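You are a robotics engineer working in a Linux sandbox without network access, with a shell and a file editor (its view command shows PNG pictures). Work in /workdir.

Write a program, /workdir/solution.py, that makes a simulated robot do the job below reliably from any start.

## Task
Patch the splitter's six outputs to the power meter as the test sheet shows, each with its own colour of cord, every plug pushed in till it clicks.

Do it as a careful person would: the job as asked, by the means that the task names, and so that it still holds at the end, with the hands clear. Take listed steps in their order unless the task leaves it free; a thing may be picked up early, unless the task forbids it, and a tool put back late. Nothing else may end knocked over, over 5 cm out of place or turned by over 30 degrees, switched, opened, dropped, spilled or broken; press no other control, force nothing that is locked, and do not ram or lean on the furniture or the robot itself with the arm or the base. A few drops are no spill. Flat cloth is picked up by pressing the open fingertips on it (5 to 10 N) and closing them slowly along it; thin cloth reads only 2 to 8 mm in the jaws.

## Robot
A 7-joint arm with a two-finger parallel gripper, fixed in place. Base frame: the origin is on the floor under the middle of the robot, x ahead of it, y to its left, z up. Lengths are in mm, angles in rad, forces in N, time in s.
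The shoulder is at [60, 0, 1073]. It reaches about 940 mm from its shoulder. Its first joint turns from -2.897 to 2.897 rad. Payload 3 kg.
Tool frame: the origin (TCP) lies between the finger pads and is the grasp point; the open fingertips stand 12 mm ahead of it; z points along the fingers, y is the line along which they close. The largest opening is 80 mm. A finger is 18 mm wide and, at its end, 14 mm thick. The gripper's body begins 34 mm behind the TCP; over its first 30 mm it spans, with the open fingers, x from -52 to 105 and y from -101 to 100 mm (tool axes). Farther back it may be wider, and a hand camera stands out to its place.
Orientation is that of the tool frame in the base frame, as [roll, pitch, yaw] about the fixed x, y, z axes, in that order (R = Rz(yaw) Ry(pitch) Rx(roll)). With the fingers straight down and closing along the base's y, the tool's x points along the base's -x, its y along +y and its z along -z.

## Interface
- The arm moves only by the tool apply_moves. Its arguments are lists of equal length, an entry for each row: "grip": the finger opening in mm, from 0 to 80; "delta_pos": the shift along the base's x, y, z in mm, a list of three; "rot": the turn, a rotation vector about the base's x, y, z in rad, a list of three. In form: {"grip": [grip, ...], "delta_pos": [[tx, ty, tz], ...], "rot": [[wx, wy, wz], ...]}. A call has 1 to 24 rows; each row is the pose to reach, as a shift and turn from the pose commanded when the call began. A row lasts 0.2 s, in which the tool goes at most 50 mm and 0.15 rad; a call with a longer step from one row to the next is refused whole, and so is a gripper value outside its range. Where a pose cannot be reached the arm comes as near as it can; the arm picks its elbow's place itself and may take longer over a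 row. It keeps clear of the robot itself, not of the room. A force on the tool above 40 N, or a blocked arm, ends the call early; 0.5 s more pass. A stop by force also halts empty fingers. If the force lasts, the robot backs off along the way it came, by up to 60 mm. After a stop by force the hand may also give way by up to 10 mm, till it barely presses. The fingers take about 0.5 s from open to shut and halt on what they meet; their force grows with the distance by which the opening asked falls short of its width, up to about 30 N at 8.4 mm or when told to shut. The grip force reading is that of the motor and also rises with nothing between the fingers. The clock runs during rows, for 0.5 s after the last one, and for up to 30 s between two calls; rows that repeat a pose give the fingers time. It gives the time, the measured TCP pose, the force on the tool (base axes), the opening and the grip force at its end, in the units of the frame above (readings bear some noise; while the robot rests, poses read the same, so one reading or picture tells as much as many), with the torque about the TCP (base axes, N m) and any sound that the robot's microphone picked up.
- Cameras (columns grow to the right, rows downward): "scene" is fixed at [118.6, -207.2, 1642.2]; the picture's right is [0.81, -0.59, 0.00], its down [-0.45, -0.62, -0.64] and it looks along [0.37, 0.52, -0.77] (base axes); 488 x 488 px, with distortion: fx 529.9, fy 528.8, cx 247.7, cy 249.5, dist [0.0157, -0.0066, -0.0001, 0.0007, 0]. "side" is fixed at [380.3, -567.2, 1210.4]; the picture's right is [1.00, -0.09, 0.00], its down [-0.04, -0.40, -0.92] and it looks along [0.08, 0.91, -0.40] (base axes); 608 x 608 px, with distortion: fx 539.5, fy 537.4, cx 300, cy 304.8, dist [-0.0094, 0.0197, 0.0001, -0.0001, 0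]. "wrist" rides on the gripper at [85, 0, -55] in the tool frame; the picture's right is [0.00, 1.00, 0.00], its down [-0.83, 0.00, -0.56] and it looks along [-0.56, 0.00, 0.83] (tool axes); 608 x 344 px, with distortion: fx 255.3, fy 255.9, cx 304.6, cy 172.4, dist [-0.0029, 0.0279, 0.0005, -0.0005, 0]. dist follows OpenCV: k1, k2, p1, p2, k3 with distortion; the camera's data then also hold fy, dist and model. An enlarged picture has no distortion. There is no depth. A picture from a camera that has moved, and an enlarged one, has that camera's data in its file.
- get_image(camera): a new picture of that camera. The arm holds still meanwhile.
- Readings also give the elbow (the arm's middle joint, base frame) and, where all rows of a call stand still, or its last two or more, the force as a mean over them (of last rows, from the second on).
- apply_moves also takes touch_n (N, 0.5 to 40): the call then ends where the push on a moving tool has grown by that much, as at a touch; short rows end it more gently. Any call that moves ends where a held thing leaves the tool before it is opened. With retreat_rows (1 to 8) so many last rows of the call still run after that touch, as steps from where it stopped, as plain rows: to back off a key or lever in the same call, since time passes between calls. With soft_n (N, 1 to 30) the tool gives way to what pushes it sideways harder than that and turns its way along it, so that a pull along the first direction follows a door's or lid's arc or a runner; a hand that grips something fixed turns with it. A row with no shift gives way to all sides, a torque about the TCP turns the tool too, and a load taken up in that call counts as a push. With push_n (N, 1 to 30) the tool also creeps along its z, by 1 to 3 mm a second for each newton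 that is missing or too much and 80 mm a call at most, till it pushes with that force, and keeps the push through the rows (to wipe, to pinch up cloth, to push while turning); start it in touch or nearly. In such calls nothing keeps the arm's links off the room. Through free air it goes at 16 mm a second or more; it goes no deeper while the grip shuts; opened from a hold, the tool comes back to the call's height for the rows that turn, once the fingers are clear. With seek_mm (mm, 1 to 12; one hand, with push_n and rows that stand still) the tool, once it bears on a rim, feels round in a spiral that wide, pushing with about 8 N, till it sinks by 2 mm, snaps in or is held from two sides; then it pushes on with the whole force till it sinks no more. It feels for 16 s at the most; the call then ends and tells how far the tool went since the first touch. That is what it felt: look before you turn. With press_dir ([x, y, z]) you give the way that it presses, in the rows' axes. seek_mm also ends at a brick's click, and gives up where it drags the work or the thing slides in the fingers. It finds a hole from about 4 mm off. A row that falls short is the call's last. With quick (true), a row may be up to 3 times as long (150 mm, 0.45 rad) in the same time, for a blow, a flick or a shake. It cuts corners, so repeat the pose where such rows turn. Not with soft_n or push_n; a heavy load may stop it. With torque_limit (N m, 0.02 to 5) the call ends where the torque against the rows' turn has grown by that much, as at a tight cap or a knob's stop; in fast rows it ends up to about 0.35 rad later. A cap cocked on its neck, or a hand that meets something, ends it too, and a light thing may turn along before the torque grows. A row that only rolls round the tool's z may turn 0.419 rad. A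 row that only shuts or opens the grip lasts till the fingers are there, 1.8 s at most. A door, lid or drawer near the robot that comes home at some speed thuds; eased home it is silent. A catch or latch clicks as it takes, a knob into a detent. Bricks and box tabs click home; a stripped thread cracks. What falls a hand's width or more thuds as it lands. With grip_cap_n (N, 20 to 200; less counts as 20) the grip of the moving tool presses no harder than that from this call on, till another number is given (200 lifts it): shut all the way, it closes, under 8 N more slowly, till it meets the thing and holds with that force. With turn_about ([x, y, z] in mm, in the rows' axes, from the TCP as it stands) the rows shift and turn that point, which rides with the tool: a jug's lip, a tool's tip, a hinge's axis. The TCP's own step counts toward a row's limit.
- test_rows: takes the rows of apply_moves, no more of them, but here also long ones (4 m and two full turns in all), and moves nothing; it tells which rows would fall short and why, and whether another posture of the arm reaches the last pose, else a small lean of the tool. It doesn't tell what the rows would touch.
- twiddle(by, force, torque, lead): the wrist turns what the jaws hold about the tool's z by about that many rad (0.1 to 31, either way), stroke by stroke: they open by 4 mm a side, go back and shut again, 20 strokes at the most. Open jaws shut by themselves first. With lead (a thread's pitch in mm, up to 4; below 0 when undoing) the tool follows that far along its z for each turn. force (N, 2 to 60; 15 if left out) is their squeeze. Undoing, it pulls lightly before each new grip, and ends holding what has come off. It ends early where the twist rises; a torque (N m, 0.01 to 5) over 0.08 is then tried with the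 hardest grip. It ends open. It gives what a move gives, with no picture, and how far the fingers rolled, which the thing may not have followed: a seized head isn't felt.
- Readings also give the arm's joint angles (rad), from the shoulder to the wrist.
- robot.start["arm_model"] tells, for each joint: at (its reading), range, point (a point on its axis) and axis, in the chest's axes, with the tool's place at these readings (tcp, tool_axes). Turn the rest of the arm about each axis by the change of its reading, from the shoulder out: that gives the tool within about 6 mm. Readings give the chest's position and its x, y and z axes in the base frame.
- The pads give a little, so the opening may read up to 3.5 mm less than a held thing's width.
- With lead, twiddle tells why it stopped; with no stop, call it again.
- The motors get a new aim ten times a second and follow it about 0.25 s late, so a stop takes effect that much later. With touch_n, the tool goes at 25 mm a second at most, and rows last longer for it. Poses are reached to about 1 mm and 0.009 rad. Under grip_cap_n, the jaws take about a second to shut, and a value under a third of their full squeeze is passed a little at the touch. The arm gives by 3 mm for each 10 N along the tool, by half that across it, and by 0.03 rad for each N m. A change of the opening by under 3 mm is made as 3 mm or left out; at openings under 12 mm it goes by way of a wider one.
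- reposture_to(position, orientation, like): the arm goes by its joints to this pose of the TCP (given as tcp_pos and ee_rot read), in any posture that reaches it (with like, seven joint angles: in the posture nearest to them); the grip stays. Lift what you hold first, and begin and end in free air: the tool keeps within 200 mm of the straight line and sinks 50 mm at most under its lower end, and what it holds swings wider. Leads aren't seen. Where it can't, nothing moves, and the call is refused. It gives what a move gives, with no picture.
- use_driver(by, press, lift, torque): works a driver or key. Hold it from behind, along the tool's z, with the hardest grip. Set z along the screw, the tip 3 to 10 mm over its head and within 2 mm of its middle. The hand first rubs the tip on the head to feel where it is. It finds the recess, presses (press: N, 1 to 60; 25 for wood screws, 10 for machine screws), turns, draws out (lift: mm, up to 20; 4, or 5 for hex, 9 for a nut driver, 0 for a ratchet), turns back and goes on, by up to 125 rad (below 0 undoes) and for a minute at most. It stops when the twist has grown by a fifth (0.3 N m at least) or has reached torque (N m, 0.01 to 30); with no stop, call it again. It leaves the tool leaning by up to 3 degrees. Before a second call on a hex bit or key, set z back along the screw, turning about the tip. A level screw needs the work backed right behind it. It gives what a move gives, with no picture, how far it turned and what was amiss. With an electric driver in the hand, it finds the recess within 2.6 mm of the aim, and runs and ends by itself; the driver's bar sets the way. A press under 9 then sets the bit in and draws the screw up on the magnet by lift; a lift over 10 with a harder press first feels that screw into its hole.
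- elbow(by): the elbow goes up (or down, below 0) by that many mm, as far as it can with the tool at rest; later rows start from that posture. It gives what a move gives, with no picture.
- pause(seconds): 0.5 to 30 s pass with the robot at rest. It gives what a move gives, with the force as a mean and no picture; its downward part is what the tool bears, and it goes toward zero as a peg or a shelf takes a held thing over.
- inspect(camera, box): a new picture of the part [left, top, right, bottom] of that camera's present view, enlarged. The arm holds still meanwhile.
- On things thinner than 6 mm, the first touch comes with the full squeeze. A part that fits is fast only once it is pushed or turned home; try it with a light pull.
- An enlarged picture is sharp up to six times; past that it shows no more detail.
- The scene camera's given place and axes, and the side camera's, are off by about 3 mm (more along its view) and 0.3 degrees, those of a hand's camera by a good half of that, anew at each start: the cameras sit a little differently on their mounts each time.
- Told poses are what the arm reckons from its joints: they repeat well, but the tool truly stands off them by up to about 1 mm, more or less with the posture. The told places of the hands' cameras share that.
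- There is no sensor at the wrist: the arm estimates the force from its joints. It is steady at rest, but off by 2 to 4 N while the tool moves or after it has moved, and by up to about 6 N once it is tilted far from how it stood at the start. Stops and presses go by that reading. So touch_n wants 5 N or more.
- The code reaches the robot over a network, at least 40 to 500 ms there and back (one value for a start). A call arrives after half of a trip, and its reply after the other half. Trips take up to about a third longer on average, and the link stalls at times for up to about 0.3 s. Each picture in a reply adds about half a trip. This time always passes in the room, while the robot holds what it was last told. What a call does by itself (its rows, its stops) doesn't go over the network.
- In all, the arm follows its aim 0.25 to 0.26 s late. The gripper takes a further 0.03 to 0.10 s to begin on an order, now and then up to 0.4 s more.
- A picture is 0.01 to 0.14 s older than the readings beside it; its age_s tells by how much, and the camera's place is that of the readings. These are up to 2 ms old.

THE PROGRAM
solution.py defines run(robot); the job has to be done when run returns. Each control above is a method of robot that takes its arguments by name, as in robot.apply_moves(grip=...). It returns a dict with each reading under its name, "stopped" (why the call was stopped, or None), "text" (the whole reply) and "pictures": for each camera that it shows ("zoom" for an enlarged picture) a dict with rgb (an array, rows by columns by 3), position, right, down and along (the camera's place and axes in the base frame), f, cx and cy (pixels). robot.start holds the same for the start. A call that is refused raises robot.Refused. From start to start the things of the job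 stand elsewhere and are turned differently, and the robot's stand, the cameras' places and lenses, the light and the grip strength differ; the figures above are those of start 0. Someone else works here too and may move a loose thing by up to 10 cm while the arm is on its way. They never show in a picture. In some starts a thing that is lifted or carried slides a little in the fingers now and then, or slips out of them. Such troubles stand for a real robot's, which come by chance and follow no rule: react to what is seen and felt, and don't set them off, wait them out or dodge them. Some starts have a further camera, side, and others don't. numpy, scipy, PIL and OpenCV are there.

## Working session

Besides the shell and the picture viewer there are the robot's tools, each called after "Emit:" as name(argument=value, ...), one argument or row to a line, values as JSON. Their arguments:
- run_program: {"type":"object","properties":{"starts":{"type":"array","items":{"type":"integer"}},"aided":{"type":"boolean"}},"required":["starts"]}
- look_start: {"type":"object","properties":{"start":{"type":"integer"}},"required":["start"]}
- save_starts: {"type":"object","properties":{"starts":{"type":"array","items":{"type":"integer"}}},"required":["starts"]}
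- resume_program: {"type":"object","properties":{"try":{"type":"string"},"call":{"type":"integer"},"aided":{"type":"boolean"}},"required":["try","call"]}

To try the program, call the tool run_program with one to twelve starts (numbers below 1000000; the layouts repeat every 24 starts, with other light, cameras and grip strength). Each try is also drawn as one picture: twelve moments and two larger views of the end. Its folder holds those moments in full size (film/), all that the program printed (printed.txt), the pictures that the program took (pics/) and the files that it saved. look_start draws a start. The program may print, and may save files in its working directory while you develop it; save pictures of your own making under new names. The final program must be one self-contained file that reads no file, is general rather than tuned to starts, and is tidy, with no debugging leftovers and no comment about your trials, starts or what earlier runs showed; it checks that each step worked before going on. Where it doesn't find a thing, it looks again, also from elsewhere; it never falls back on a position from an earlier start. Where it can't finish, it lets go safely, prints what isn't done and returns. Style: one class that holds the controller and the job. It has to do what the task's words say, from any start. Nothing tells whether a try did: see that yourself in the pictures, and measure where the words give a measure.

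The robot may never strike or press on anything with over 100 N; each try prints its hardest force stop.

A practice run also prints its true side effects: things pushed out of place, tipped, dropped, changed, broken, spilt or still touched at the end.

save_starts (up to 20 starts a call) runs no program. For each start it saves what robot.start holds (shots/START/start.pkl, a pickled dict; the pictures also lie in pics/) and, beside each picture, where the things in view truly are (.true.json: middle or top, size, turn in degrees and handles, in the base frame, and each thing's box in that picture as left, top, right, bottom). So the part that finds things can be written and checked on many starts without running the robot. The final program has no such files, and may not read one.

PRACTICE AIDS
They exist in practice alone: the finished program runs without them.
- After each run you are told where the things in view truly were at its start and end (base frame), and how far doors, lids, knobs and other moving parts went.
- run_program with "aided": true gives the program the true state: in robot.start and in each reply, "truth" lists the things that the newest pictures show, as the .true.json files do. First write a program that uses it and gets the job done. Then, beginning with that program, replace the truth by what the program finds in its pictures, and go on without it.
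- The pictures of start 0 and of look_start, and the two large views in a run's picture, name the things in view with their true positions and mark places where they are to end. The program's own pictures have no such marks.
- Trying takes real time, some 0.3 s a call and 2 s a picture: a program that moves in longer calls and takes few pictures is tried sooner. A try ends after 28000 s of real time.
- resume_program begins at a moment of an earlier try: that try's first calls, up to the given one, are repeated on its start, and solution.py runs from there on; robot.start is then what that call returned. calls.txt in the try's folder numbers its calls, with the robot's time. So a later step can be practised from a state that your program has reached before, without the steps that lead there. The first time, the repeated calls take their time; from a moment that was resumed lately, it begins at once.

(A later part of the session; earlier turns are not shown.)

```bash
cd /workdir; wc -l main.py; sed -n 1,420p main.py
```

```text
1842 main.py
"""Patch the splitter's six outputs to the power meter as the test sheet shows.

Everything is seen with the wrist camera. The hand's attitude is a heading (the way the fingers
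lean, with the camera trailing) and a lean from the vertical. Units are mm, rad and N.
"""
from collections import Counter
from types import SimpleNamespace

import cv2
import numpy as np
from scipy.ndimage import map_coordinates, median_filter
from scipy.optimize import linear_sum_assignment, minimize
from scipy.spatial.transform import Rotation

UP = np.array([0.0, 0.0, 1.0])


class Patcher:
    # The splitter and the meter.
    BOX_WIDTH, BOX_DEPTH, BOX_HEIGHT = 260.0, 170.0, 111.0
    PITCH, SOCKET_HEIGHT, SOCKET_DEPTH = 38.0, 42.0, 7.7
    FOOT_ACROSS, FOOT_DEPTHS = 106.0, (24.0, 146.0)
    FREE_DEPTH = 125.0      # beside the boxes the table is bare this far behind their fronts
    PROUD_LIMIT = 15.0      # how far a box may stand ahead of its neighbour before the hand meets it
    NUDGE_LIMIT = 42.0      # how far a box's middle may be moved to make room
    REST_LIMIT = 45.0       # how far it may be left from its place
    LIFT_LIMIT = 58.0       # and how far it may be taken for a while, to free a cord
    HOIST, EASE = 17.0, 7.0     # how far the hand raises a box for its feet to pass over a cord, or just to slide

    # The cords: hue in degrees, its tolerance, and the chroma of a plug against the table.
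    COLOURS = {'red': (3, 8, 0.70), 'orange': (23, 8, 0.80), 'brown': (24, 10, 0.33),
               'yellow': (44, 9, 0.62), 'green': (133, 25, 0.40), 'blue': (215, 25, 0.50)}
    PLUG_HALF_LENGTH, PLUG_AXIS, SEATED_LENGTH = 25.0, 4.0, 55.0
    CORD_LENGTH = 605.0     # from the middle of one plug to that of the other
    TAUT_SPAN = 580.0       # from a seated plug's boot to the body of the other plug, with the cord drawn straight
    CORD_SPAN = 520.0       # how far from its socket a seated cord's free plug may be taken
    SURE_LIKENESS = 0.86    # how well an outline has to match to be taken for a plug

    # The hand and the arm.
    LEAN = np.radians(27)   # the camera clears the table and the hand clears a box's upper edge
    CAMERA = np.array([85.0, 0.0, -55.0])
    CAMERA_PITCH = np.radians(34)
    PAD_EDGE, PAD_WIDTH = np.array([7.8, 0.0, 11.2]), 17.8
    STEEP, FACE_LEAN, RAKE_LEAN, DRAG_LEAN = np.radians((8, 15, 22, 30))
    OPENING, NARROW = 20.0, 18.0
    OVER_CORDS = 3.7        # fingertips this far above the table pass over a cord
    TRAVEL_HEIGHT, CARRY_HEIGHT = 140.0, 90.0
    SKIM_HEIGHT = 62.0      # with the TCP this high the fingers pass over the cords that hang from the sockets
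    GRASP_ROLL, TURN_ROLL = np.radians((14, 65))
    STIFFNESS = 2.4
    AT_MOUTH = -5.8         # a plug that stops this short of its seat has not entered the socket
    SHOULDER = np.array([60.0, 0.0, 1073.0])
    WRIST_REACH = 700.0

    # When to give up: steps for one plug, and seconds in all.
    PATIENCE, TIME_LIMIT = 48, 4500.0

    def __init__(self, robot):
        self.robot = robot
        self.grip = 80.0
        self.gains = None           # white balance
        self.mount = np.zeros(3)    # error of the camera's place, in the tool frame
        self.table = None
        self.boxes = []             # the splitter, then the meter
        self.sheet = {}             # colour -> (splitter socket, meter socket)
        self.loose = []             # plugs last seen lying on the table
        self.plugged = set()        # (colour, index of the box)
        self.unlatched = set()      # those of them that were not heard to click
        self.tries = Counter()      # (colour, index of the box, kind of step) -> how often it was taken
        self.steps = Counter()      # (colour, index of the box) -> steps taken for that plug
        self.setbacks = Counter()   # the same, with more for steps that came to nothing; puts a plug back in the queue
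        self.lead = Counter()       # how far a plug has been put forward in the queue
        self.rolled = set()         # (colour, index of the box) of plugs that lie on their side
        self.widths = [7.9]         # what the jaws read on plugs that went in
        self.snags = [[], []]       # for each box, the cords that are caught behind a front foot
        self.misses = []            # places where a plug was sought in vain
        self.least_likeness = self.SURE_LIKENESS
        self.area = None            # outline of the table
        self.backdrop = None        # the line from which on other things may stand: a point and a normal
        self.clicks = self.pops = 0
        self.chance = np.random.default_rng(0)
        self.hull = self.hand_points()
        self.note(robot.start)

    # ------------------------------------------------------------------ geometry

    @staticmethod
    def ahead(heading):
        return np.stack([np.cos(heading), np.sin(heading), np.zeros_like(heading)], -1)

    @staticmethod
    def right(heading):
        return np.stack([np.sin(heading), -np.cos(heading), np.zeros_like(heading)], -1)

    @staticmethod
    def wrap(angle, low=-np.pi):
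        return (angle - low) % (2 * np.pi) + low

    @staticmethod
    def attitude(heading, lean, roll=0.0):
        return Rotation.from_euler('ZXY', [heading, roll, np.pi - lean])

    @staticmethod
    def tip_drop(lean):
        """How far the fingers' lowest edge lies below the TCP."""
        return 12 * np.cos(lean) + 9 * abs(np.sin(lean))

    def azimuth(self, point):
        return np.arctan2(point[1] - self.SHOULDER[1], point[0] - self.SHOULDER[0])

    def radius(self, point):
        return np.linalg.norm((point - self.SHOULDER)[:2])

    def at_height(self, point, height):
        return np.array([point[0], point[1], self.table + height])

    def socket(self, box, index):
        return box.centre + self.right(box.heading) * self.PITCH * (index - 2.5)

    def socket_for(self, colour, end):
        return self.socket(self.boxes[end], self.sheet[colour][end])

    def on_box(self, box, points):
        """How far points lie behind a box's front and to the right of its middle."""
        return (points - box.centre) @ self.ahead(box.heading), (points - box.centre) @ self.right(box.heading)

    def nearest_box(self, point):
        return min(self.boxes, key=lambda box: np.linalg.norm(box.centre - point))

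    def work_heading(self):
        return np.arctan2(*sum(self.ahead(box.heading) for box in self.boxes)[1::-1])

    def work_point(self, back, across):
        """A point of the table, that far in front of the boxes and to the right of their middle."""
        heading = self.work_heading()
        middle = (self.boxes[0].centre + self.boxes[1].centre) / 2
        return self.at_height(middle - self.ahead(heading) * back + self.right(heading) * across, 0)

    @staticmethod
    def hand_points():
        """Points on the outline of the fingers, the hand, its camera and the wrist (tool frame)."""
        points = [(x, y * wide, z) for x in (-9, 9) for wide, z in ((24, 12), (30, -10), (36, -30))
                  for y in (-1, -0.5, 0, 0.5, 1)]
        for y in np.linspace(-101, 101, 15):
            taper = 7 if abs(y) > 95 else 0
            points += [(side * (x - taper), y, z) for side in (-1, 1)
                       for x, z in ((18, -34), (28, -60), (31, -100))]
        points += [(x, y, z) for y in (-15, 0, 15)
                   for x, z in ((-52, -43), (-52, -83), (45, -40), (67, -37), (89, -34), (106, -59))]
        for angle in np.linspace(0, 2 * np.pi, 12, endpoint=False):
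            points += [(r * np.cos(angle), r * np.sin(angle), z) for r, z in ((48, -115), (100, -190))]
        return np.array(points, float)

    def box_gap(self, points):
        """Level distance of points from the boxes."""
        gaps = []
        for box in self.boxes:
            depth, across = self.on_box(box, points)
            beside = abs(across) - self.BOX_WIDTH / 2
            gaps.append(np.where(beside > 0, np.hypot(beside, np.minimum(depth, 0)), -depth))
        return np.min(gaps, axis=0)

    def clearance(self, pos, heading, lean, roll=0.0):
        """The least distance of the hand in that pose from the boxes, their plugs and what stands behind."""
        points = pos + self.attitude(heading, lean, roll).apply(self.hull)
        height = points[:, 2] - self.table
        gaps = [self.box_gap(points[height < self.BOX_HEIGHT + 3]),
                (self.backdrop[0] - points[height < 250]) @ self.backdrop[1]]
        low = points[height < self.SOCKET_HEIGHT + 10]
        for colour, end in self.plugged:
            depth, across = self.on_box(self.boxes[end], low)
            across = across - self.PITCH * (self.sheet[colour][end] - 2.5)
            gaps.append(np.hypot(across, np.minimum(depth + self.SEATED_LENGTH, 0)) - 8)
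        return np.concatenate(gaps).min(initial=np.inf)

    def in_reach(self, pos, heading, lean):
        """Whether the wrist can stand where that pose needs it."""
        axis = self.attitude(heading, lean).apply(UP)
        flange = pos - 207 * axis - self.SHOULDER
        wrist = np.hypot(flange @ axis, np.linalg.norm(np.cross(flange, axis)) - 88)
        turn = self.wrap(heading - self.azimuth(pos), np.radians(-125))
        return (wrist < self.WRIST_REACH and turn < np.radians(170)
                and self.radius(pos) > 272 + (20 + 60 * lean) * np.cos(turn))

    # ------------------------------------------------------------------ moving

    def listen(self, reply):
        """Count the latches that took and those that let go."""
        self.clicks += str(reply.get('heard')).count('snap')
        self.pops += str(reply.get('heard')).count('pop')
        if reply.get('heard') or reply.get('stopped'): print('      @', round(reply['time']), reply.get('heard'), str(reply.get('stopped'))[:70], np.round(reply.get('force', 0)).tolist())  # DBG
        return reply

    def note(self, reply):
        self.reply = self.listen(reply)
        self.pos = np.array(reply['tcp_pos'], float)
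        self.rot = Rotation.from_euler('xyz', reply['ee_rot'])
        self.force = np.array(reply['force'], float)
        self.heading, self.roll, pitch = self.rot.as_euler('ZXY')
        self.lean = self.wrap(np.pi - pitch)

    def rows(self, shifts, turns=None, **options):
        shifts = np.array(shifts, float)
        turns = np.zeros_like(shifts) if turns is None else np.array(turns)
        self.note(self.robot.apply_moves(grip=[self.grip] * len(shifts), delta_pos=shifts.tolist(),
                                         rot=turns.tolist(), **options))

    def turn_between(self, start, start_heading, end, end_heading):
        """The change of heading between two poses, the way round that the wrist allows."""
        low = np.radians(-160)
        swing = self.wrap(self.azimuth(end) - self.azimuth(start))
        return (swing + self.wrap(end_heading - self.azimuth(end), low)
                - self.wrap(start_heading - self.azimuth(start), low))

    def move(self, pos, heading=None, lean=None, roll=0.0, step=45.0, **options):
        """Go in a straight line; tells whether the hand got there."""
        heading = self.heading if heading is None else heading
        lean = self.lean if lean is None else lean
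        start, angles = self.pos, np.array([self.heading, self.lean, self.roll])
        change = np.array([self.turn_between(start, self.heading, pos, heading), lean - self.lean, roll - self.roll])
        angle = np.hypot(change[0], np.abs(change[1:]).sum()) + abs(change[0]) * abs(np.sin(self.roll))
        count = int(max(np.linalg.norm(pos - start) / step, angle / 0.12)) + 1
        shares = np.append(np.arange(1, count + 1) / count, 1)
        for part in np.array_split(shares, (len(shares) + 19) // 20):
            places = start + np.outer(part, pos - start)
            turns = [(self.attitude(*angles + share * change) * self.rot.inv()).as_rotvec() for share in part]
            aim = Rotation.from_rotvec(turns[-1]) * self.rot
            self.rows(places - self.pos, turns, **options)
            if (self.reply['stopped'] or np.linalg.norm(places[-1] - self.pos) > 4
                    or (aim * self.rot.inv()).magnitude() > 0.02):
                if not self.reply['stopped']: print('      short', (places[-1] - self.pos).round(), round((aim * self.rot.inv()).magnitude(), 3), np.round(self.reply['joint angles'], 2).tolist(), self.reply['text'].split('time')[0][:200].replace('\n', ' '))  # DBG
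                return False
        return True

    def settle(self, pos, heading, lean, tolerance=0.6):
        """Go there and work off what is left of the error."""
        for _ in range(4):
            if not self.move(pos, heading, lean, step=25) and self.reply['stopped']:
                return False
            if np.abs(pos - self.pos).max() <= tolerance:
                break
        return np.linalg.norm(pos - self.pos) < 2.5

    def creep(self, pos, heading=None, lean=None, force=8):
        """Move with care; eases back and gives up where something keeps resisting or a held thing is lost."""
        heading = self.heading if heading is None else heading
        lean = self.lean if lean is None else lean
        rest, way = self.force, (pos - self.pos) / max(np.linalg.norm(pos - self.pos), 1)
        for attempt in range(4):
            start = self.pos
            if self.move(pos, heading, lean, step=20, touch_n=force):
                return True
            if 'force' not in str(self.reply['stopped']):
                return False
            if ((rest - self.force) @ way > 5.5 or np.linalg.norm(self.force - rest) > 9
                    or (attempt and np.linalg.norm(self.pos - start) < 10)):
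                break
        self.rows([-way * 4, -way * 6])
        return False

        self.grip = opening
        self.rows(np.zeros((3, 3)))
        return self.reply['grip_width']

    def rise(self):
        """Go straight up till the hand is above the boxes."""
        if self.table is not None and self.pos[2] < self.table + self.TRAVEL_HEIGHT - 5:
            self.move(self.at_height(self.pos, self.TRAVEL_HEIGHT))

    def reposture(self, heading):
        """Unwind the arm above the middle of the work, ready for that heading."""
        self.rise()
        home = self.work_point(200, 0) + UP * 280
        home[:2] = self.SHOULDER[:2] + 430 * self.ahead(self.azimuth(home))[:2]
        self.move(home)
        turn = self.wrap(heading - self.azimuth(home), np.radians(-160))
        like = [self.azimuth(home) - 0.4 * turn, 0.3, 0.4 * turn, 2.2, 0.0, 0.7, -0.85 * turn]
        try:
            self.note(self.robot.reposture_to(position=home.tolist(), like=like, orientation=self.attitude(
                heading, np.radians(10)).as_euler('xyz').tolist()))
        except self.robot.Refused:
            pass

    def travel(self, pos, heading, lean):
        """Take the empty hand to a pose above the boxes."""
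        self.rise()
        if self.move(pos, heading, lean) or self.move(pos, heading, lean):
            return True
        if len(self.boxes) < 2:
            return False
        self.reposture(heading)
        return self.move(pos, heading, lean)

    def can_follow(self, poses, roll=0.0):
        """Whether the arm gets through these poses (position, heading, lean) from its posture."""
        pos, heading, lean = self.pos, self.heading, self.lean
        shifts, turns = [], []
        for end, end_heading, end_lean in poses:
            turn = self.turn_between(pos, heading, end, end_heading)
            for share in (0.5, 1.0):
                shifts.append((pos + share * (end - pos) - self.pos).tolist())
                turns.append((self.attitude(heading + share * turn, lean + share * (end_lean - lean), share * roll)
                              * self.rot.inv()).as_rotvec().tolist())
            pos, heading, lean = end, end_heading, end_lean
        answer = self.robot.test_rows(grip=[self.grip] * len(shifts), delta_pos=shifts, rot=turns)
        return 'would fall short' not in answer

    def come_over(self, pos, heading, lean, then=()):
        """Stand above a pose, in a posture that reaches it and the poses after it."""
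        above = self.at_height(pos, self.TRAVEL_HEIGHT)
        path = [(pos, heading, lean), *then]
        if self.travel(above, heading, lean) and self.can_follow(path):
            return True
        self.reposture(heading)
        return self.move(above, heading, lean) and self.can_follow(path)

    def lower(self, point, heading, lean, lift=0.0, roll=0.0):
        """Bring the fingertips down on the table, or to that far above it; returns their height."""
        floor = self.at_height(point, self.tip_drop(lean))
        if self.clearance(floor, heading, lean) > 110:
            self.move(floor + UP * 18, heading, lean, step=30)
        elif not self.creep(floor + UP * 14, heading, lean, 7):
            return self.pos[2] - floor[2]
        self.settle(floor + UP * 12, heading, lean, 0.8)
        if roll:
            floor = floor + self.right(heading) * 15 * np.sin(roll) + UP * (self.grip / 2 + 14) * abs(np.sin(roll))
            self.move(floor + UP * 8, heading, lean, roll)
        self.move(floor + UP * (lift or -5), heading, lean, roll, step=1.3, touch_n=6 if lift else 5)
        height = self.pos[2] - floor[2]
        if not (lift or roll) and self.reply['stopped'] and height < 1.5:
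            self.table += 0.3 * height
        return height

    # ------------------------------------------------------------------ pictures

    def picture(self, box=None):
        """A white-balanced picture of the wrist camera, or of a part of its view, with its geometry."""
        if box is None:
            data = self.listen(self.robot.get_image(camera='wrist'))['pictures']['wrist']
        else:
            data = self.listen(self.robot.inspect(camera='wrist', box=[int(edge) for edge in box]))['pictures']['zoom']
        return self.develop(data)

    def close_up(self, view, point, width):
        """An enlarged picture round a point of the present view; that many of its pixels wide."""
        half = np.array([width, width * 0.8]) / 2
        middle = np.clip(self.project(view, point), half, view.rgb.shape[1::-1] - half)
        return self.picture([*(middle - half), *(middle + half)])

    def develop(self, data):
        rgb = np.asarray(data['rgb'], np.float32)
        grey = rgb.mean(2)
        plain = (grey >= np.percentile(grey, 55)) & (np.ptp(rgb, axis=2) < 0.25 * grey) & (rgb.max(2) < 250)
        white = np.median(rgb[plain], axis=0) if plain.any() else np.full(3, grey.max())
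        gains = white.mean() / white if self.gains is None else self.gains
        u, _, v = np.linalg.svd(np.array([data['right'], data['down'], data['along']], float))
        return SimpleNamespace(
            rgb=rgb * np.float32(gains * 180 / white.mean()), gains=gains, axes=u @ v,
            eye=np.array(data['position'], float) + self.rot.apply(self.mount),
            matrix=np.array([[data['f'], 0, data['cx']], [0, data.get('fy', data['f']), data['cy']], [0, 0, 1.0]]),
            dist=np.array(data.get('dist', np.zeros(5)), float))

    @staticmethod
    def project(view, points):
        local = (points - view.eye) @ view.axes.T
        depth = np.maximum(local[..., 2], 1.0)
        x, y = local[..., 0] / depth, local[..., 1] / depth
        k1, k2, p1, p2, _ = view.dist
        square = np.minimum(x * x + y * y, 2.5)
        scale = 1 + k1 * square + k2 * square ** 2
        u = x * scale + 2 * p1 * x * y + p2 * (square + 2 * x * x)
        v = y * scale + 2 * p2 * x * y + p1 * (square + 2 * y * y)
        return np.stack([u, v], -1) * np.diag(view.matrix)[:2] + view.matrix[:2, 2]

    @staticmethod
    def rays(view, pixels):
        flat = cv2.undistortPoints(np.array(pixels, float).reshape(-1, 1, 2), view.matrix, view.dist)[:, 0]
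        return np.c_[flat, np.ones(len(flat))] @ view.axes

    @staticmethod
    def sample(image, pixels):
        return map_coordinates(image, [pixels[..., 1], pixels[..., 0]], order=1)

    def rectify(self, view, image, origin, across, down, size):
        """Resample an image of the view on a plane grid of size (columns, rows)."""
        columns, rows = np.meshgrid(np.arange(size[0]), np.arange(size[1]))
        pixels = self.project(view, origin + columns[..., None] * across + rows[..., None] * down)
        return cv2.remap(image, pixels.astype(np.float32), None, cv2.INTER_LINEAR)

    def colours_at(self, view, points):
        pixels = self.project(view, points)
        return np.stack([self.sample(view.rgb[..., channel], pixels) for channel in range(3)], -1)

    def aim_at(self, point, height, heading, opening=80.0):
        """Put the camera that far above a point, or as near as it gets, and take a picture."""
        reach = np.clip(self.radius(point) - 20, 270, 650)
        eye = self.SHOULDER + self.ahead(self.azimuth(point)) * reach
        eye[2] = point[2] + height
        lean = np.arctan2((point - eye) @ self.ahead(heading), height) - self.CAMERA_PITCH + np.radians(6)
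        lean = max(lean, np.radians(-30))
        self.grip = opening
        self.travel(eye - self.attitude(heading, lean).apply(self.CAMERA), heading, lean)
        return self.picture()

    def calibrate_mount(self):
        """Find how the camera sits on its mount from how it sees the shut pads against the table."""
        self.aim_at(self.work_point(230, 0), 250, self.work_heading(), opening=0.0)
        view = self.picture([239, 214, 371, 289])
        edge = self.pos + self.rot.apply(self.PAD_EDGE)
        across, down, along = view.axes
        grey = self.rectify(view, view.rgb.mean(2), edge - 15 * across - 5 * down, across / 10, down / 10, (301, 161))
        by_row, by_column = np.gradient(cv2.GaussianBlur(grey, (0, 0), 1.5))

        def peak(profile):
            weights = np.maximum(profile - 0.5 * profile.max(), 0)
            weights[abs(np.arange(len(profile)) - profile.argmax()) > 5] = 0
            return np.average(np.arange(len(profile)), weights=weights)

        top = peak(np.median(-by_row[:100, 100:200], axis=1))
```

```bash
cd /workdir; sed -n 420,900p main.py
```

```text
        top = peak(np.median(-by_row[:100, 100:200], axis=1))
        band = by_column[int(top) + 36:int(top) + 57].mean(0)
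        left, right = peak(-band[:150]), 150 + peak(band[150:])
        sight = edge - view.eye + across * ((left + right) / 2 - 150) / 10 + down * (top - 50) / 10
        error = edge - sight * self.PAD_WIDTH / ((right - left) / 10) - view.eye
        print('pads', np.round([top, left, right], 1), 'mount', self.rot.inv().apply(error).round(2))  # DBG
        if np.linalg.norm(error) < 7:
            self.mount = self.rot.inv().apply(error)
            for box in self.boxes:
                box.centre = box.centre + self.attitude(box.heading, self.FACE_LEAN).apply(self.mount)
            self.table = np.mean([box.centre[2] for box in self.boxes]) - self.SOCKET_HEIGHT
        print('table', round(self.table, 2))  # DBG

    # ------------------------------------------------------------------ the boxes

    @staticmethod
    def greenness(view):
        red, green, blue = view.rgb.transpose(2, 0, 1)
        return np.clip(green - np.maximum(red, blue), -3, 40)

    def fit_row(self, view, centre, heading):
        """Fit the six green socket frames to a picture, beginning at a guess."""
        across, up = (grid.ravel() for grid in np.meshgrid(np.arange(-14.5, 15), np.arange(-10.5, 11)))
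        frame = ((abs(across) < 11) & (abs(up) < 5)) | ((abs(across) < 8) & (abs(up) < 7.5))
        frame &= (abs(across) > 5.5) | (abs(up) > 5)
        weights = np.tile(frame / frame.sum() - ~frame / (~frame).sum(), 6) / 6
        across = (across + self.PITCH * (np.arange(6)[:, None] - 2.5)).ravel()
        up = np.tile(up, 6)
        green = self.greenness(view)
        guess = np.append(centre, 100 * heading)
        scale = view.matrix[0, 0] / np.linalg.norm(centre - view.eye)

        def misfit(values):
            points = values[:3] + np.outer(across, self.right(values[3] / 100)) + np.outer(up, UP)
            return -weights @ self.sample(image, self.project(view, points))

        for blur in (3.0, 0.6):
            image = cv2.GaussianBlur(green, (0, 0), max(blur * scale, 0.6))
            simplex = np.vstack([guess, guess + np.eye(4) * blur * 1.5])
            result = minimize(misfit, guess, method='Nelder-Mead',
                              options={'initial_simplex': simplex, 'xatol': 0.03, 'fatol': 0.003})
            guess = result.x
        box = SimpleNamespace(centre=guess[:3], heading=guess[3] / 100, score=-result.fun)
        between = np.array([self.socket(box, index + 0.5) for index in range(5)])
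        box.light = np.median(self.sample(view.rgb.mean(2), self.project(view, between)))
        return box

    def find_rows(self, view):
        """Rows of six sockets in a picture; their pitch gives their distance."""
        green = self.greenness(view)
        spots = cv2.GaussianBlur(green, (0, 0), 2.5) - cv2.GaussianBlur(green, (0, 0), 6)
        rows, columns = np.nonzero(spots == cv2.dilate(spots, np.ones((7, 7), np.uint8)))
        strongest = np.argsort(-spots[rows, columns])[:150]
        rays = self.rays(view, np.c_[columns, rows][strongest])
        rays = rays[rays[:, 2] < -0.2]
        rays /= -rays[:, 2:]
        first, last = (index.ravel() for index in np.indices((len(rays), len(rays))))
        span = rays[last] - rays[first]
        drop = 5 * self.PITCH / np.maximum(np.linalg.norm(span, axis=1), 1e-6)
        heading = np.arctan2(span[:, 0], -span[:, 1])
        centre = view.eye + (rays[first] + rays[last]) / 2 * drop[:, None]
        facing = np.sum((centre - view.eye) * self.ahead(heading), 1)
        keep = (drop > 120) & (drop < 650) & (facing > 0.25 * drop)
        if self.table is not None:
            keep &= abs(centre[:, 2] - self.table - self.SOCKET_HEIGHT) < 0.12 * drop
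        centre, heading = centre[keep], heading[keep]
        score = self.score_rows(view, centre, heading)
        found = []
        for index in np.argsort(-score)[:12]:
            if score[index] > 3.5 and all(self.rows_apart(view, centre[index], box.centre) for box in found):
                found.append(self.fit_row(view, centre[index], heading[index]))
        return [box for box in found if box.score > 3]

    def score_rows(self, view, centres, headings):
        """How clearly six green spots stand out at each of these guesses."""
        stations = self.PITCH * np.arange(-3, 3.1, 0.5)[:, None] + np.outer(np.arange(13) % 2, [-6, 0, 6])
        points = centres[:, None, None] + stations[None, :, :, None] * self.right(headings)[:, None, None]
        level = self.sample(cv2.GaussianBlur(self.greenness(view), (0, 0), 1.2), self.project(view, points)).mean(2)
        contrast = np.sqrt(np.maximum(level[:, 1::2] - np.maximum(level[:, :-1:2], level[:, 2::2]), 0))
        return contrast.mean(1) + np.sort(contrast, 1)[:, 1]

    def refit(self, view, box):
        """Fit a box's sockets anew, also where it has been shifted or turned."""
        across, depth, turn = (grid.ravel() for grid in np.meshgrid(
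            np.arange(-60, 61, 5), np.arange(-42, 43, 6), np.radians(np.arange(-15, 16, 3))))
        centres = box.centre + np.outer(across, self.right(box.heading)) + np.outer(depth, self.ahead(box.heading))
        best = np.argsort(-self.score_rows(view, centres, box.heading + turn))[:3]
        guesses = [(box.centre, box.heading), *zip(centres[best], box.heading + turn[best])]
        return max((self.fit_row(view, *guess) for guess in guesses),
                   key=lambda fit: fit.score - 0.06 * np.linalg.norm(fit.centre - box.centre))

    @staticmethod
    def rows_apart(view, one, other):
        """Whether two row centres lie on clearly different lines of sight."""
        one, other = one - view.eye, other - view.eye
        return np.linalg.norm(np.cross(one, other)) / np.linalg.norm(one) > 130

    def face_view(self, box):
        """A close picture of a box's front."""
        self.grip = 80.0
        self.travel(box.centre - self.ahead(box.heading) * 85 + UP * 100, box.heading, self.FACE_LEAN)
        return self.picture()

    def measure_box(self, guess):
        """Measure a box that was seen from afar."""
        view = self.face_view(guess)
        fits = [self.fit_row(view, box.centre, box.heading) for box in (guess, *self.find_rows(view))
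                if np.linalg.norm(box.centre - guess.centre) < 150]
        return max(fits, key=lambda fit: fit.score)

    def remeasure(self, box):
        """Bring a box's place up to date; returns the picture of its front."""
        for across, depth in ((0, 0), (0, -40), (0, 40), (70, 0), (-70, 0)):
            guess = SimpleNamespace(heading=box.heading, centre=(
                box.centre + self.right(box.heading) * across + self.ahead(box.heading) * depth))
            view = self.face_view(guess)
            fit = self.refit(view, guess)
            if fit.score > 4:
                box.centre, box.heading = fit.centre, fit.heading
                print('remeasured', box.centre.round(1), np.degrees(box.heading).round(1), round(fit.score, 1), 'moved', np.linalg.norm((self.box_middle(box) - box.origin)[:2]).round(1))  # DBG
                return view
        raise RuntimeError('a box was lost from sight')

    def locate_boxes(self):
        """Look round from above for the two boxes, beginning where the scene camera points."""
        scene = self.robot.start['pictures']['scene']
        drop = scene['position'][2] - (self.SHOULDER[2] - 300)
        middle = self.azimuth(np.array(scene['position']) - np.array(scene['along']) * drop / scene['along'][2])
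        found = []
        for offset, reach in ((0, 400), (0.35, 330), (-0.35, 330), (0, 500), (0.9, 400), (-0.9, 400)):
            start, swing = self.azimuth(self.pos), self.wrap(middle + offset - self.azimuth(self.pos))
            for share in np.linspace(0, 1, int(abs(swing) / 0.7) + 2)[1:]:
                azimuth = start + share * swing
                self.move(self.SHOULDER + self.ahead(azimuth) * reach + UP * 50, azimuth, 0.0)
            view = self.picture()
            if self.gains is None:
                self.gains = view.gains
            for guess in self.find_rows(view):
                if any(np.linalg.norm(guess.centre - box.centre) < 200 for box in found):
                    continue
                box = self.measure_box(guess)
                if box.score > 7:
                    found.append(box)
                    self.table = np.mean([box.centre[2] for box in found]) - self.SOCKET_HEIGHT
            if len(found) >= 2:
                self.boxes = sorted(sorted(found, key=lambda box: -box.score)[:2], key=lambda box: box.light)
                for box in self.boxes: print('box', box.centre.round(1), np.degrees(box.heading).round(1), round(box.score, 1))  # DBG
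                return
        raise RuntimeError('the splitter and the meter were not found')

    def note_places(self):
        """Remember where the boxes stand before anything is touched."""
        for box in self.boxes:
            box.origin = self.box_middle(box)
        self.backdrop = self.work_point(-self.FREE_DEPTH, 0), self.ahead(self.work_heading())

    def box_middle(self, box):
        return box.centre + self.ahead(box.heading) * self.BOX_DEPTH / 2

    def displacement(self, end, pose):
        """How far the middle of a box in that pose lies from where it was found."""
        return (self.box_middle(pose) - self.boxes[end].origin) * [1, 1, 0]

    def proudness(self, box, neighbour, sockets=range(6)):
        """How far the neighbour stands ahead of a box's front, within the hand's width of these sockets."""
        depth, across = self.on_box(box, neighbour.centre + np.outer(
            np.linspace(-0.5, 0.5, 66) * self.BOX_WIDTH, self.right(neighbour.heading)))
        near = abs(across[:, None] - self.PITCH * (np.array(sockets) - 2.5)).min(1) < 106
        return np.max(-depth[near], initial=-np.inf)

    def has_room(self, colour, end):
        """Whether the neighbouring box leaves the hand room at a socket."""
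        return self.proudness(self.boxes[end], self.boxes[1 - end], [self.sheet[colour][end]]) < self.PROUD_LIMIT + 3

    def plan_nudge(self, box, neighbour):
        """Where to push a box's front, and how far, to line it up with the least shift of its middle."""
        inward = np.sign((neighbour.centre - box.centre) @ self.right(box.heading))
        plans = []
        for across in inward * self.PITCH * np.arange(-1, 4):
            arm = self.right(box.heading) * across
            for push in np.arange(3.0, 70.0, 2.0):
                heading = box.heading + push * across / (134 ** 2 + across ** 2)
                moved = SimpleNamespace(heading=heading, centre=(
                    box.centre + arm + self.ahead(box.heading) * push - self.right(heading) * across))
                shift = np.linalg.norm(self.box_middle(moved) - box.origin)
                proud = max(self.proudness(neighbour, moved), self.proudness(moved, neighbour))
                if shift < self.NUDGE_LIMIT:
                    plans.append((10 * max(proud - self.PROUD_LIMIT + 4, 0) + shift, across, push))
        return min(plans)[1:] if plans else None

    def nudge(self, box, across, push):
        """Push a box's front back with the open fingertips."""
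        forward = self.ahead(box.heading)
        touch = box.centre + self.right(box.heading) * across - forward * 14 + UP * 22
        self.grip = 60.0
        if self.come_over(touch - forward * 30, box.heading, self.LEAN):
            self.move(touch - forward * 30)
            self.move(touch + forward * 5, step=3, touch_n=5)
            self.move(self.pos + forward * (push + 7), step=2, touch_n=32)
            self.move(self.pos - forward * 40)
            box.centre = box.centre + forward * push / 2
            self.remeasure(box)

    def make_room(self):
        """Line the boxes up where one would keep the hand from the other's inner sockets."""
        for _ in range(3):
            end = max((0, 1), key=lambda end: self.proudness(self.boxes[1 - end], self.boxes[end]))
            box, neighbour = self.boxes[end], self.boxes[1 - end]
            proud = self.proudness(neighbour, box)
            waiting = [colour for colour in self.sheet if (colour, 1 - end) not in self.plugged]
            if proud < self.PROUD_LIMIT or self.snags[end] or not waiting:
                return
            plan = self.plan_nudge(box, neighbour)
            print('proud', round(proud, 1), plan)  # DBG
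            if plan:
                self.nudge(box, *plan)
                continue
            if not all(self.has_room(colour, 1 - end) for colour in waiting):
                self.swing_forward(1 - end, -self.outer_side(1 - end), lambda pose: min(
                    self.proudness(pose, box) - 7, self.NUDGE_LIMIT - np.linalg.norm(self.displacement(1 - end, pose))))
            return

    # ------------------------------------------------------------------ the test sheet

    @staticmethod
    def against_paper(view):
        """A picture of the sheet, given against the white of its paper."""
        size = int(view.matrix[0, 0] / 26) * 2 + 1
        paper = cv2.morphologyEx(cv2.blur(view.rgb.min(2), (3, 3)), cv2.MORPH_CLOSE, np.ones((size, size), np.uint8))
        return view.rgb / np.maximum(paper, 60)[..., None]

    @staticmethod
    def find_bars(ink):
        """The left and right ends of the six bars in an upside-down mask of ink, top row first, or None."""
        for step, length in ((cv2.MORPH_CLOSE, 5), (cv2.MORPH_OPEN, 17)):
            ink = cv2.morphologyEx(np.uint8(ink), step, np.ones((1, length), np.uint8))
        _, labels, stats, centres = cv2.connectedComponentsWithStats(ink)
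        width = stats[:, cv2.CC_STAT_WIDTH]
        wide = np.nonzero((width > 55) & (width < 150) & (stats[:, cv2.CC_STAT_HEIGHT] < 0.3 * width))[0]
        for one in wide:
            stack = wide[(abs(centres[wide, 0] - centres[one, 0]) < 14) & (abs(width[wide] / width[one] - 1) < 0.2)]
            stack = stack[np.argsort(-centres[stack, 1])]
            for bars in (stack[first:first + 6] for first in range(len(stack) - 5)):
                pitch = -np.diff(centres[bars, 1])
                if np.ptp(pitch) < 0.5 * pitch.mean():
                    pixels = [np.argwhere(labels == bar)[:, ::-1] for bar in bars]
                    return np.array([[bar[abs(bar[:, 0] - end) < 4].mean(0)
                                      for end in (bar[:, 0].max(), bar[:, 0].min())] for bar in pixels])
        return None

    @staticmethod
    def glyph_likeness(ink, glyph):
        """How well a character matches somewhere in a patch of ink."""
        drawn = cv2.putText(np.zeros((160, 160), np.uint8), glyph, (20, 130), cv2.FONT_HERSHEY_SIMPLEX, 4, 255, 14)
        left, top, wide, high = cv2.boundingRect(drawn)
        drawn = drawn[top:top + high, left:left + wide].astype(np.float32)
        shapes = [cv2.resize(drawn, (round(height * stretch * wide / high), height), interpolation=cv2.INTER_AREA)
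                  for height in (19, 21, 23, 25) for stretch in (0.8, 0.95, 1.1)]
        return max(cv2.matchTemplate(ink, cv2.GaussianBlur(np.pad(shape, 3), (0, 0), 1), cv2.TM_CCOEFF_NORMED).max()
                   for shape in shapes)

    def decipher(self, image, bars):
        """Read each bar's colour, output and channel; None if one of them is unclear."""
        plan = np.float32([(end, 30 + 32 * row) for row in range(6) for end in (60, 230)])
        sheet = cv2.warpPerspective(image, cv2.findHomography(bars.reshape(-1, 2), plan)[0], (290, 220))
        rows = [sheet[10 + 32 * row:51 + 32 * row] for row in range(6)]
        labels = [row[12:29, 110:180].reshape(-1, 3) for row in rows]
        tints = self.tints(np.array([label[np.argsort(np.ptp(label, axis=1))[-350:]].mean(0) for label in labels]))
        scores = [np.transpose(list(tints.values()))]
        for glyphs, columns in (('123456', slice(8, 56)), ('ABCDEF', slice(236, 284))):
            scores.append(np.array([[self.glyph_likeness(1 - row[:, columns].mean(2), glyph) for glyph in glyphs]
                                    for row in rows]))
        picks = [linear_sum_assignment(-score)[1] for score in scores]
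        if any(score[range(6), pick].min() < least for score, pick, least in zip(scores, picks, (0.2, 0.7, 0.75))):
            return None
        return {list(tints)[colour]: (output, channel) for colour, output, channel in zip(*picks)}

    def read_sheet(self):
        """Read the sheet that stands behind the boxes, from as many places as it takes."""
        self.grip = 80.0
        for back, across, height in ((210, 0, 430), (150, 0, 400), (180, -70, 450), (180, 70, 380), (260, 0, 450)):
            self.travel(self.work_point(back, across) + UP * height, self.work_heading(), np.radians(40))
            image = self.against_paper(self.picture())
            for level in (0.8, 0.86, 0.73):
                bars = self.find_bars(image.min(2) < level)
                sheet = None if bars is None else self.decipher(image, bars)
                if sheet:
                    self.sheet = sheet
                    print('sheet:', ', '.join(f'{output + 1} {colour} {"ABCDEF"[channel]}'
                                              for colour, (output, channel) in sheet.items()))
                    return
        raise RuntimeError('the test sheet could not be read')

    # ------------------------------------------------------------------ cords on the table

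    def tints(self, rgb):
        """How well each pixel, given against the table's white, matches each colour of cord."""
        red, green, blue = np.moveaxis(rgb, -1, 0)
        hue = np.degrees(np.arctan2(0.866 * (green - blue), red - (green + blue) / 2))
        chroma = np.ptp(rgb, axis=-1)
        tints = {colour: np.minimum(chroma / full, 1) * np.exp(-0.5 * (((hue - mid + 180) % 360 - 180) / width) ** 2)
                 for colour, (mid, width, full) in self.COLOURS.items()}
        bright = np.clip((chroma / np.maximum(1.03 - rgb.min(-1), 0.05) - 0.62) / 0.25, 0, 1)
        tints['orange'] *= bright
        tints['brown'] *= 1 - bright
        return tints

    def open_view(self, view):
        """Mask of the picture that the fingers, the boxes and the seated plugs leave free."""
        half = self.reply['grip_width'] / 2
        solids = [self.pos + self.rot.apply([(x, side * (half + y), z) for x in (-12, 12) for y, z in (
            (-2, 14), (17, 14), (-2, -30), (30, -30))]) for side in (-1, 1)]
        for box in self.boxes:
            solids.append(np.array([self.at_height(
                box.centre + self.right(box.heading) * side * (self.BOX_WIDTH / 2 + 2) + self.ahead(box.heading) * deep,
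                high) for side in (-1, 1) for deep in (-2, self.BOX_DEPTH) for high in (8, self.BOX_HEIGHT + 2)]))
        for colour, end in self.plugged:
            heading = self.boxes[end].heading
            solids.append(np.array([
                self.socket_for(colour, end) + self.right(heading) * side - self.ahead(heading) * out + UP * high
                for side in (-8, 8) for out in (0, self.SEATED_LENGTH) for high in (-8, 7)]))
        mask = np.ones(view.rgb.shape[:2], np.uint8)
        for solid in solids:
            corners = np.clip(self.project(view, solid), -5000, 5000).astype(np.int32)
            cv2.fillConvexPoly(mask, cv2.convexHull(corners), 0)
        return mask.astype(np.float32)

    def chart(self, view, centre, half):
        """A plan of the table round a point, a pixel to the millimetre, sorted by colour of cord."""
        origin = self.at_height(centre - half, self.PLUG_AXIS)
        grid = (origin, np.eye(3)[0], np.eye(3)[1], (2 * half, 2 * half))
        seen = self.rectify(view, self.open_view(view), *grid) > 0.99
        rgb = cv2.GaussianBlur(self.rectify(view, view.rgb, *grid), (0, 0), 0.6)
        grey = np.where(seen, rgb.mean(2), 180)
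        white = cv2.medianBlur(np.clip(grey * 0.8, 30, 255).astype(np.uint8), 35) / np.float32(0.8)
        rgb = np.where(seen[..., None], rgb / white[..., None], 1).astype(np.float32)
        tints = self.tints(rgb)
        # A brown plug's glossy top can be as bright as an orange cord, but not as an orange plug.
        bodies = cv2.morphologyEx(np.uint8(tints['orange'] + tints['brown'] > 0.3), cv2.MORPH_OPEN, np.ones((5, 5)))
        dull = bodies * (cv2.dilate(np.ptp(rgb, axis=2) + 0.6 * rgb.min(2), np.ones((9, 9))) < 0.95)
        tints['brown'] = np.minimum(tints['brown'] + 1.7 * dull * tints['orange'], 1).astype(np.float32)
        tints['orange'] *= 1 - dull
        wires = np.max(list(tints.values()), axis=0) > 0.25
        return SimpleNamespace(origin=origin, eye=view.eye, rgb=rgb, seen=seen, white=white, tints=tints, wires=wires)

    def read_chart(self, chart, layer, points):
        return self.sample(layer.astype(np.float32, copy=False), (points - chart.origin)[..., :2])

    def match_plug(self, chart, colour, centre, heading):
        """Match a plug's coloured outline near a point; returns the likeness and the best centre."""
        forward, right = self.ahead(heading), self.right(heading)
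        sight = (centre - chart.eye) / (chart.eye[2] - centre[2])
        slant = np.array([sight @ forward, sight @ right])
        template = np.zeros((4 * 23, 4 * 67), np.uint8)
        for outline, half_height in ((((-3, 4.5), (17, 4.5)), 4), (((-25, 2), (-3, 3.5)), 1), (((-40, 1.5), (-25, 1.5)), 0)):
            corners = [np.array([along + 35.5, side * wide + 11.5]) + level * half_height * slant
                       for along, wide in outline for side in (-1, 1) for level in (-1, 1)]
            cv2.fillConvexPoly(template, cv2.convexHull(np.round(np.array(corners) * 4 - 0.5).astype(np.int32)), 255)
        template = cv2.GaussianBlur(cv2.resize(template, (67, 23), interpolation=cv2.INTER_AREA) / np.float32(255),
                                    (0, 0), 0.9)
        corner = centre - forward * 51 - right * 16 - chart.origin
        patch = cv2.warpAffine(chart.tints[colour], np.c_[forward[:2], right[:2], corner[:2]], (99, 33),
                               flags=cv2.INTER_LINEAR | cv2.WARP_INVERSE_MAP)
        likeness = np.nan_to_num(cv2.matchTemplate(patch, template, cv2.TM_CCOEFF_NORMED))
        row, column = np.unravel_index(likeness.argmax(), likeness.shape)
        return likeness[row, column], centre + forward * (column - 16) + right * (row - 5)

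    def find_plugs(self, chart):
        """The plugs that lie in a chart."""
        plugs = []
        for colour, tint in chart.tints.items():
            solid = cv2.GaussianBlur(tint, (0, 0), 3.5)
            rows, columns = np.nonzero((solid > 0.4) & (solid == cv2.dilate(solid, np.ones((19, 19), np.uint8))))
            for index in np.argsort(-solid[rows, columns])[:14]:
                centre = chart.origin + [columns[index], rows[index], 0]
                heading = 0.0
                for turns in (np.arange(0, 360, 10), np.arange(-6, 7, 2), (-1, 0, 1)):
                    fits = [(*self.match_plug(chart, colour, centre, heading + turn), heading + turn)
                            for turn in np.radians(turns)]
                    likeness, centre, heading = max(fits, key=lambda fit: fit[0])
                plug = SimpleNamespace(colour=colour, centre=centre, heading=self.wrap(heading), likeness=likeness,
                                       chart=chart)
                body = self.read_chart(chart, tint, self.patch(centre, heading, (0, 14), (0, 2))).mean()
                nose = self.read_chart(chart, tint, self.patch(centre, heading, (21, 26), (0, 2))).mean()
                around = self.patch(centre, heading, (-22, 26), (0, 7))
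                if (likeness > 0.62 and body > 0.4 and nose < 0.6 * body
                        and self.read_chart(chart, chart.seen, around).mean() > 0.9
                        and self.read_chart(chart, chart.white, around).mean() > 90):
                    plugs.append(plug)
        return sorted(plugs, key=lambda plug: -plug.likeness)

    def patch(self, centre, heading, along, across):
        """Points a millimetre apart within a range along a line and a range on both sides of it."""
        sides = np.arange(across[0], across[1] + 0.5)
        along, across = np.meshgrid(np.arange(along[0], along[1] + 0.5), np.append(-sides[::-1], sides))
        return centre + along[..., None] * self.ahead(heading) + across[..., None] * self.right(heading)

    def open_ends(self, colour):
        return [end for end in (0, 1) if (colour, end) not in self.plugged]

    def missing(self):
        """How many plugs are neither seated nor seen."""
        return 2 * len(self.sheet) - len(self.plugged) - len(self.loose)

    def table_margin(self, point):
        """How far a point lies inside the table's edge."""
        return np.inf if self.area is None else cv2.pointPolygonTest(self.area, (point[0], point[1]), True)

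    def outline_table(self, charts):
        corners = [self.socket(box, index)[:2] for box in self.boxes for index in (-1, 6)]
        for chart in charts:
            top = cv2.morphologyEx(np.uint8(chart.seen & (chart.white > 158)), cv2.MORPH_OPEN, np.ones((21, 21)))
            outlines = cv2.findContours(top, cv2.RETR_EXTERNAL, cv2.CHAIN_APPROX_SIMPLE)[0]
            if outlines:
                corners += list(max(outlines, key=cv2.contourArea)[:, 0] + chart.origin[:2])
        self.area = cv2.convexHull(np.float32(corners))

    def is_credible(self, plug):
        """A doubtful outline counts only where a plug is expected, or when nothing better is left."""
        misses = sum(np.linalg.norm(plug.centre - place) < 10 for place in self.misses)
        if plug.likeness < 0.95 and (self.table_margin(plug.centre) < -5 or misses > 1):
            return False
        for old in self.loose:
            distance = np.linalg.norm(old.centre - plug.centre) if old.colour == plug.colour else np.inf
            if (distance < 8 and abs(self.wrap(old.heading - plug.heading)) < 0.26
                    or distance < 120 and not old.likeness and plug.likeness > 0.78):
                return True
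        return plug.likeness > self.least_likeness

    def is_gone(self, chart, plug):
        """Whether a chart shows bare table where a plug lay."""
        body = self.patch(plug.centre, plug.heading, (-3, 17), (0, 3))
        return (self.read_chart(chart, chart.seen, body).min() > 0.9
                and self.read_chart(chart, chart.tints[plug.colour], body).mean() < 0.15)

    def look(self, point, height, heading, half):
        """Chart the table round a point and bring the list of loose plugs up to date."""
        chart = self.chart(self.aim_at(point, height, heading), point, half)
        chart.plugs = [plug for plug in self.find_plugs(chart) if self.is_credible(plug)]
        kept = [plug for plug in self.loose if not self.is_gone(chart, plug) and all(
            other.colour != plug.colour or np.linalg.norm(other.centre - plug.centre) > 25 for other in chart.plugs)]
        kept.sort(key=lambda plug: -np.linalg.norm(plug.centre - point))
        sure = [plug for plug in chart.plugs if plug.likeness > self.SURE_LIKENESS]
        self.loose = []
        for plug in sure + sorted(kept + chart.plugs[len(sure):], key=lambda plug: -min(plug.likeness, self.SURE_LIKENESS)):
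            alike = [other for other in self.loose if other.colour == plug.colour]
            if (len(alike) < len(self.open_ends(plug.colour))
                    and all(np.linalg.norm(plug.centre - other.centre) > 25 for other in alike)
                    and all(np.linalg.norm(plug.centre - other.centre) > 6 for other in self.loose)):
                self.loose.append(plug)
        return chart

    def survey(self):
        """Look over the table in front of the boxes till all loose plugs are found."""
        stations = [(170, across, 350, 0.0) for across in (-270, 0, 270)]
        stations += [(20, side * 380, 300, -side * 0.85) for side in (1, -1)]
        stations += [(back, across * side, 250, 0.4 * side) for back, side in ((90, 1), (260, -1))
                     for across in (-390, -130, 130, 390)]
        charts = []
        for back, across, height, turn in stations:
            if self.area is None and len(charts) == 3:
                self.outline_table(charts)
                self.loose = [plug for plug in self.loose if plug.likeness > 0.95 or self.table_margin(plug.centre) > -5]
            if self.area is not None and not self.missing():
                break
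            charts.append(self.look(self.work_point(back, across), height, self.work_heading() + turn, height))
        print('survey', round(self.reply['time']), 'missing', self.missing(), [(plug.colour, *plug.centre[:2].round().astype(int).tolist(), round(np.degrees(plug.heading)), round(float(plug.likeness), 2), round(self.table_margin(plug.centre))) for plug in self.loose])  # DBG

    def trace(self, chart, plug, length=400):
        """Follow a cord from its plug, also where it is hidden; gives its points every 5 mm."""
        tint = np.where(chart.seen, cv2.GaussianBlur(chart.tints[plug.colour], (0, 0), 0.8), 0.1)
        points = plug.centre - np.outer(np.arange(5, 26, 5), self.ahead(plug.heading))
        paths, headings, scores = points[None], np.full((1, 5), plug.heading), np.zeros(1)
        bends = np.radians(np.arange(-18, 19, 6))
        for _ in range(5, length // 5):
            heading = (headings[:, -1:] + bends).ravel()
            parent = np.repeat(np.arange(len(paths)), len(bends))
            point = paths[parent, -1] - 5 * self.ahead(heading)
            fresh = np.linalg.norm(paths[parent, :-4] - point[:, None], axis=2).min(1) > 6
            score = (scores[:, None] - 1.5 * bends ** 2).ravel() + self.read_chart(chart, tint, point) * fresh
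            order = np.argsort(-score)
```

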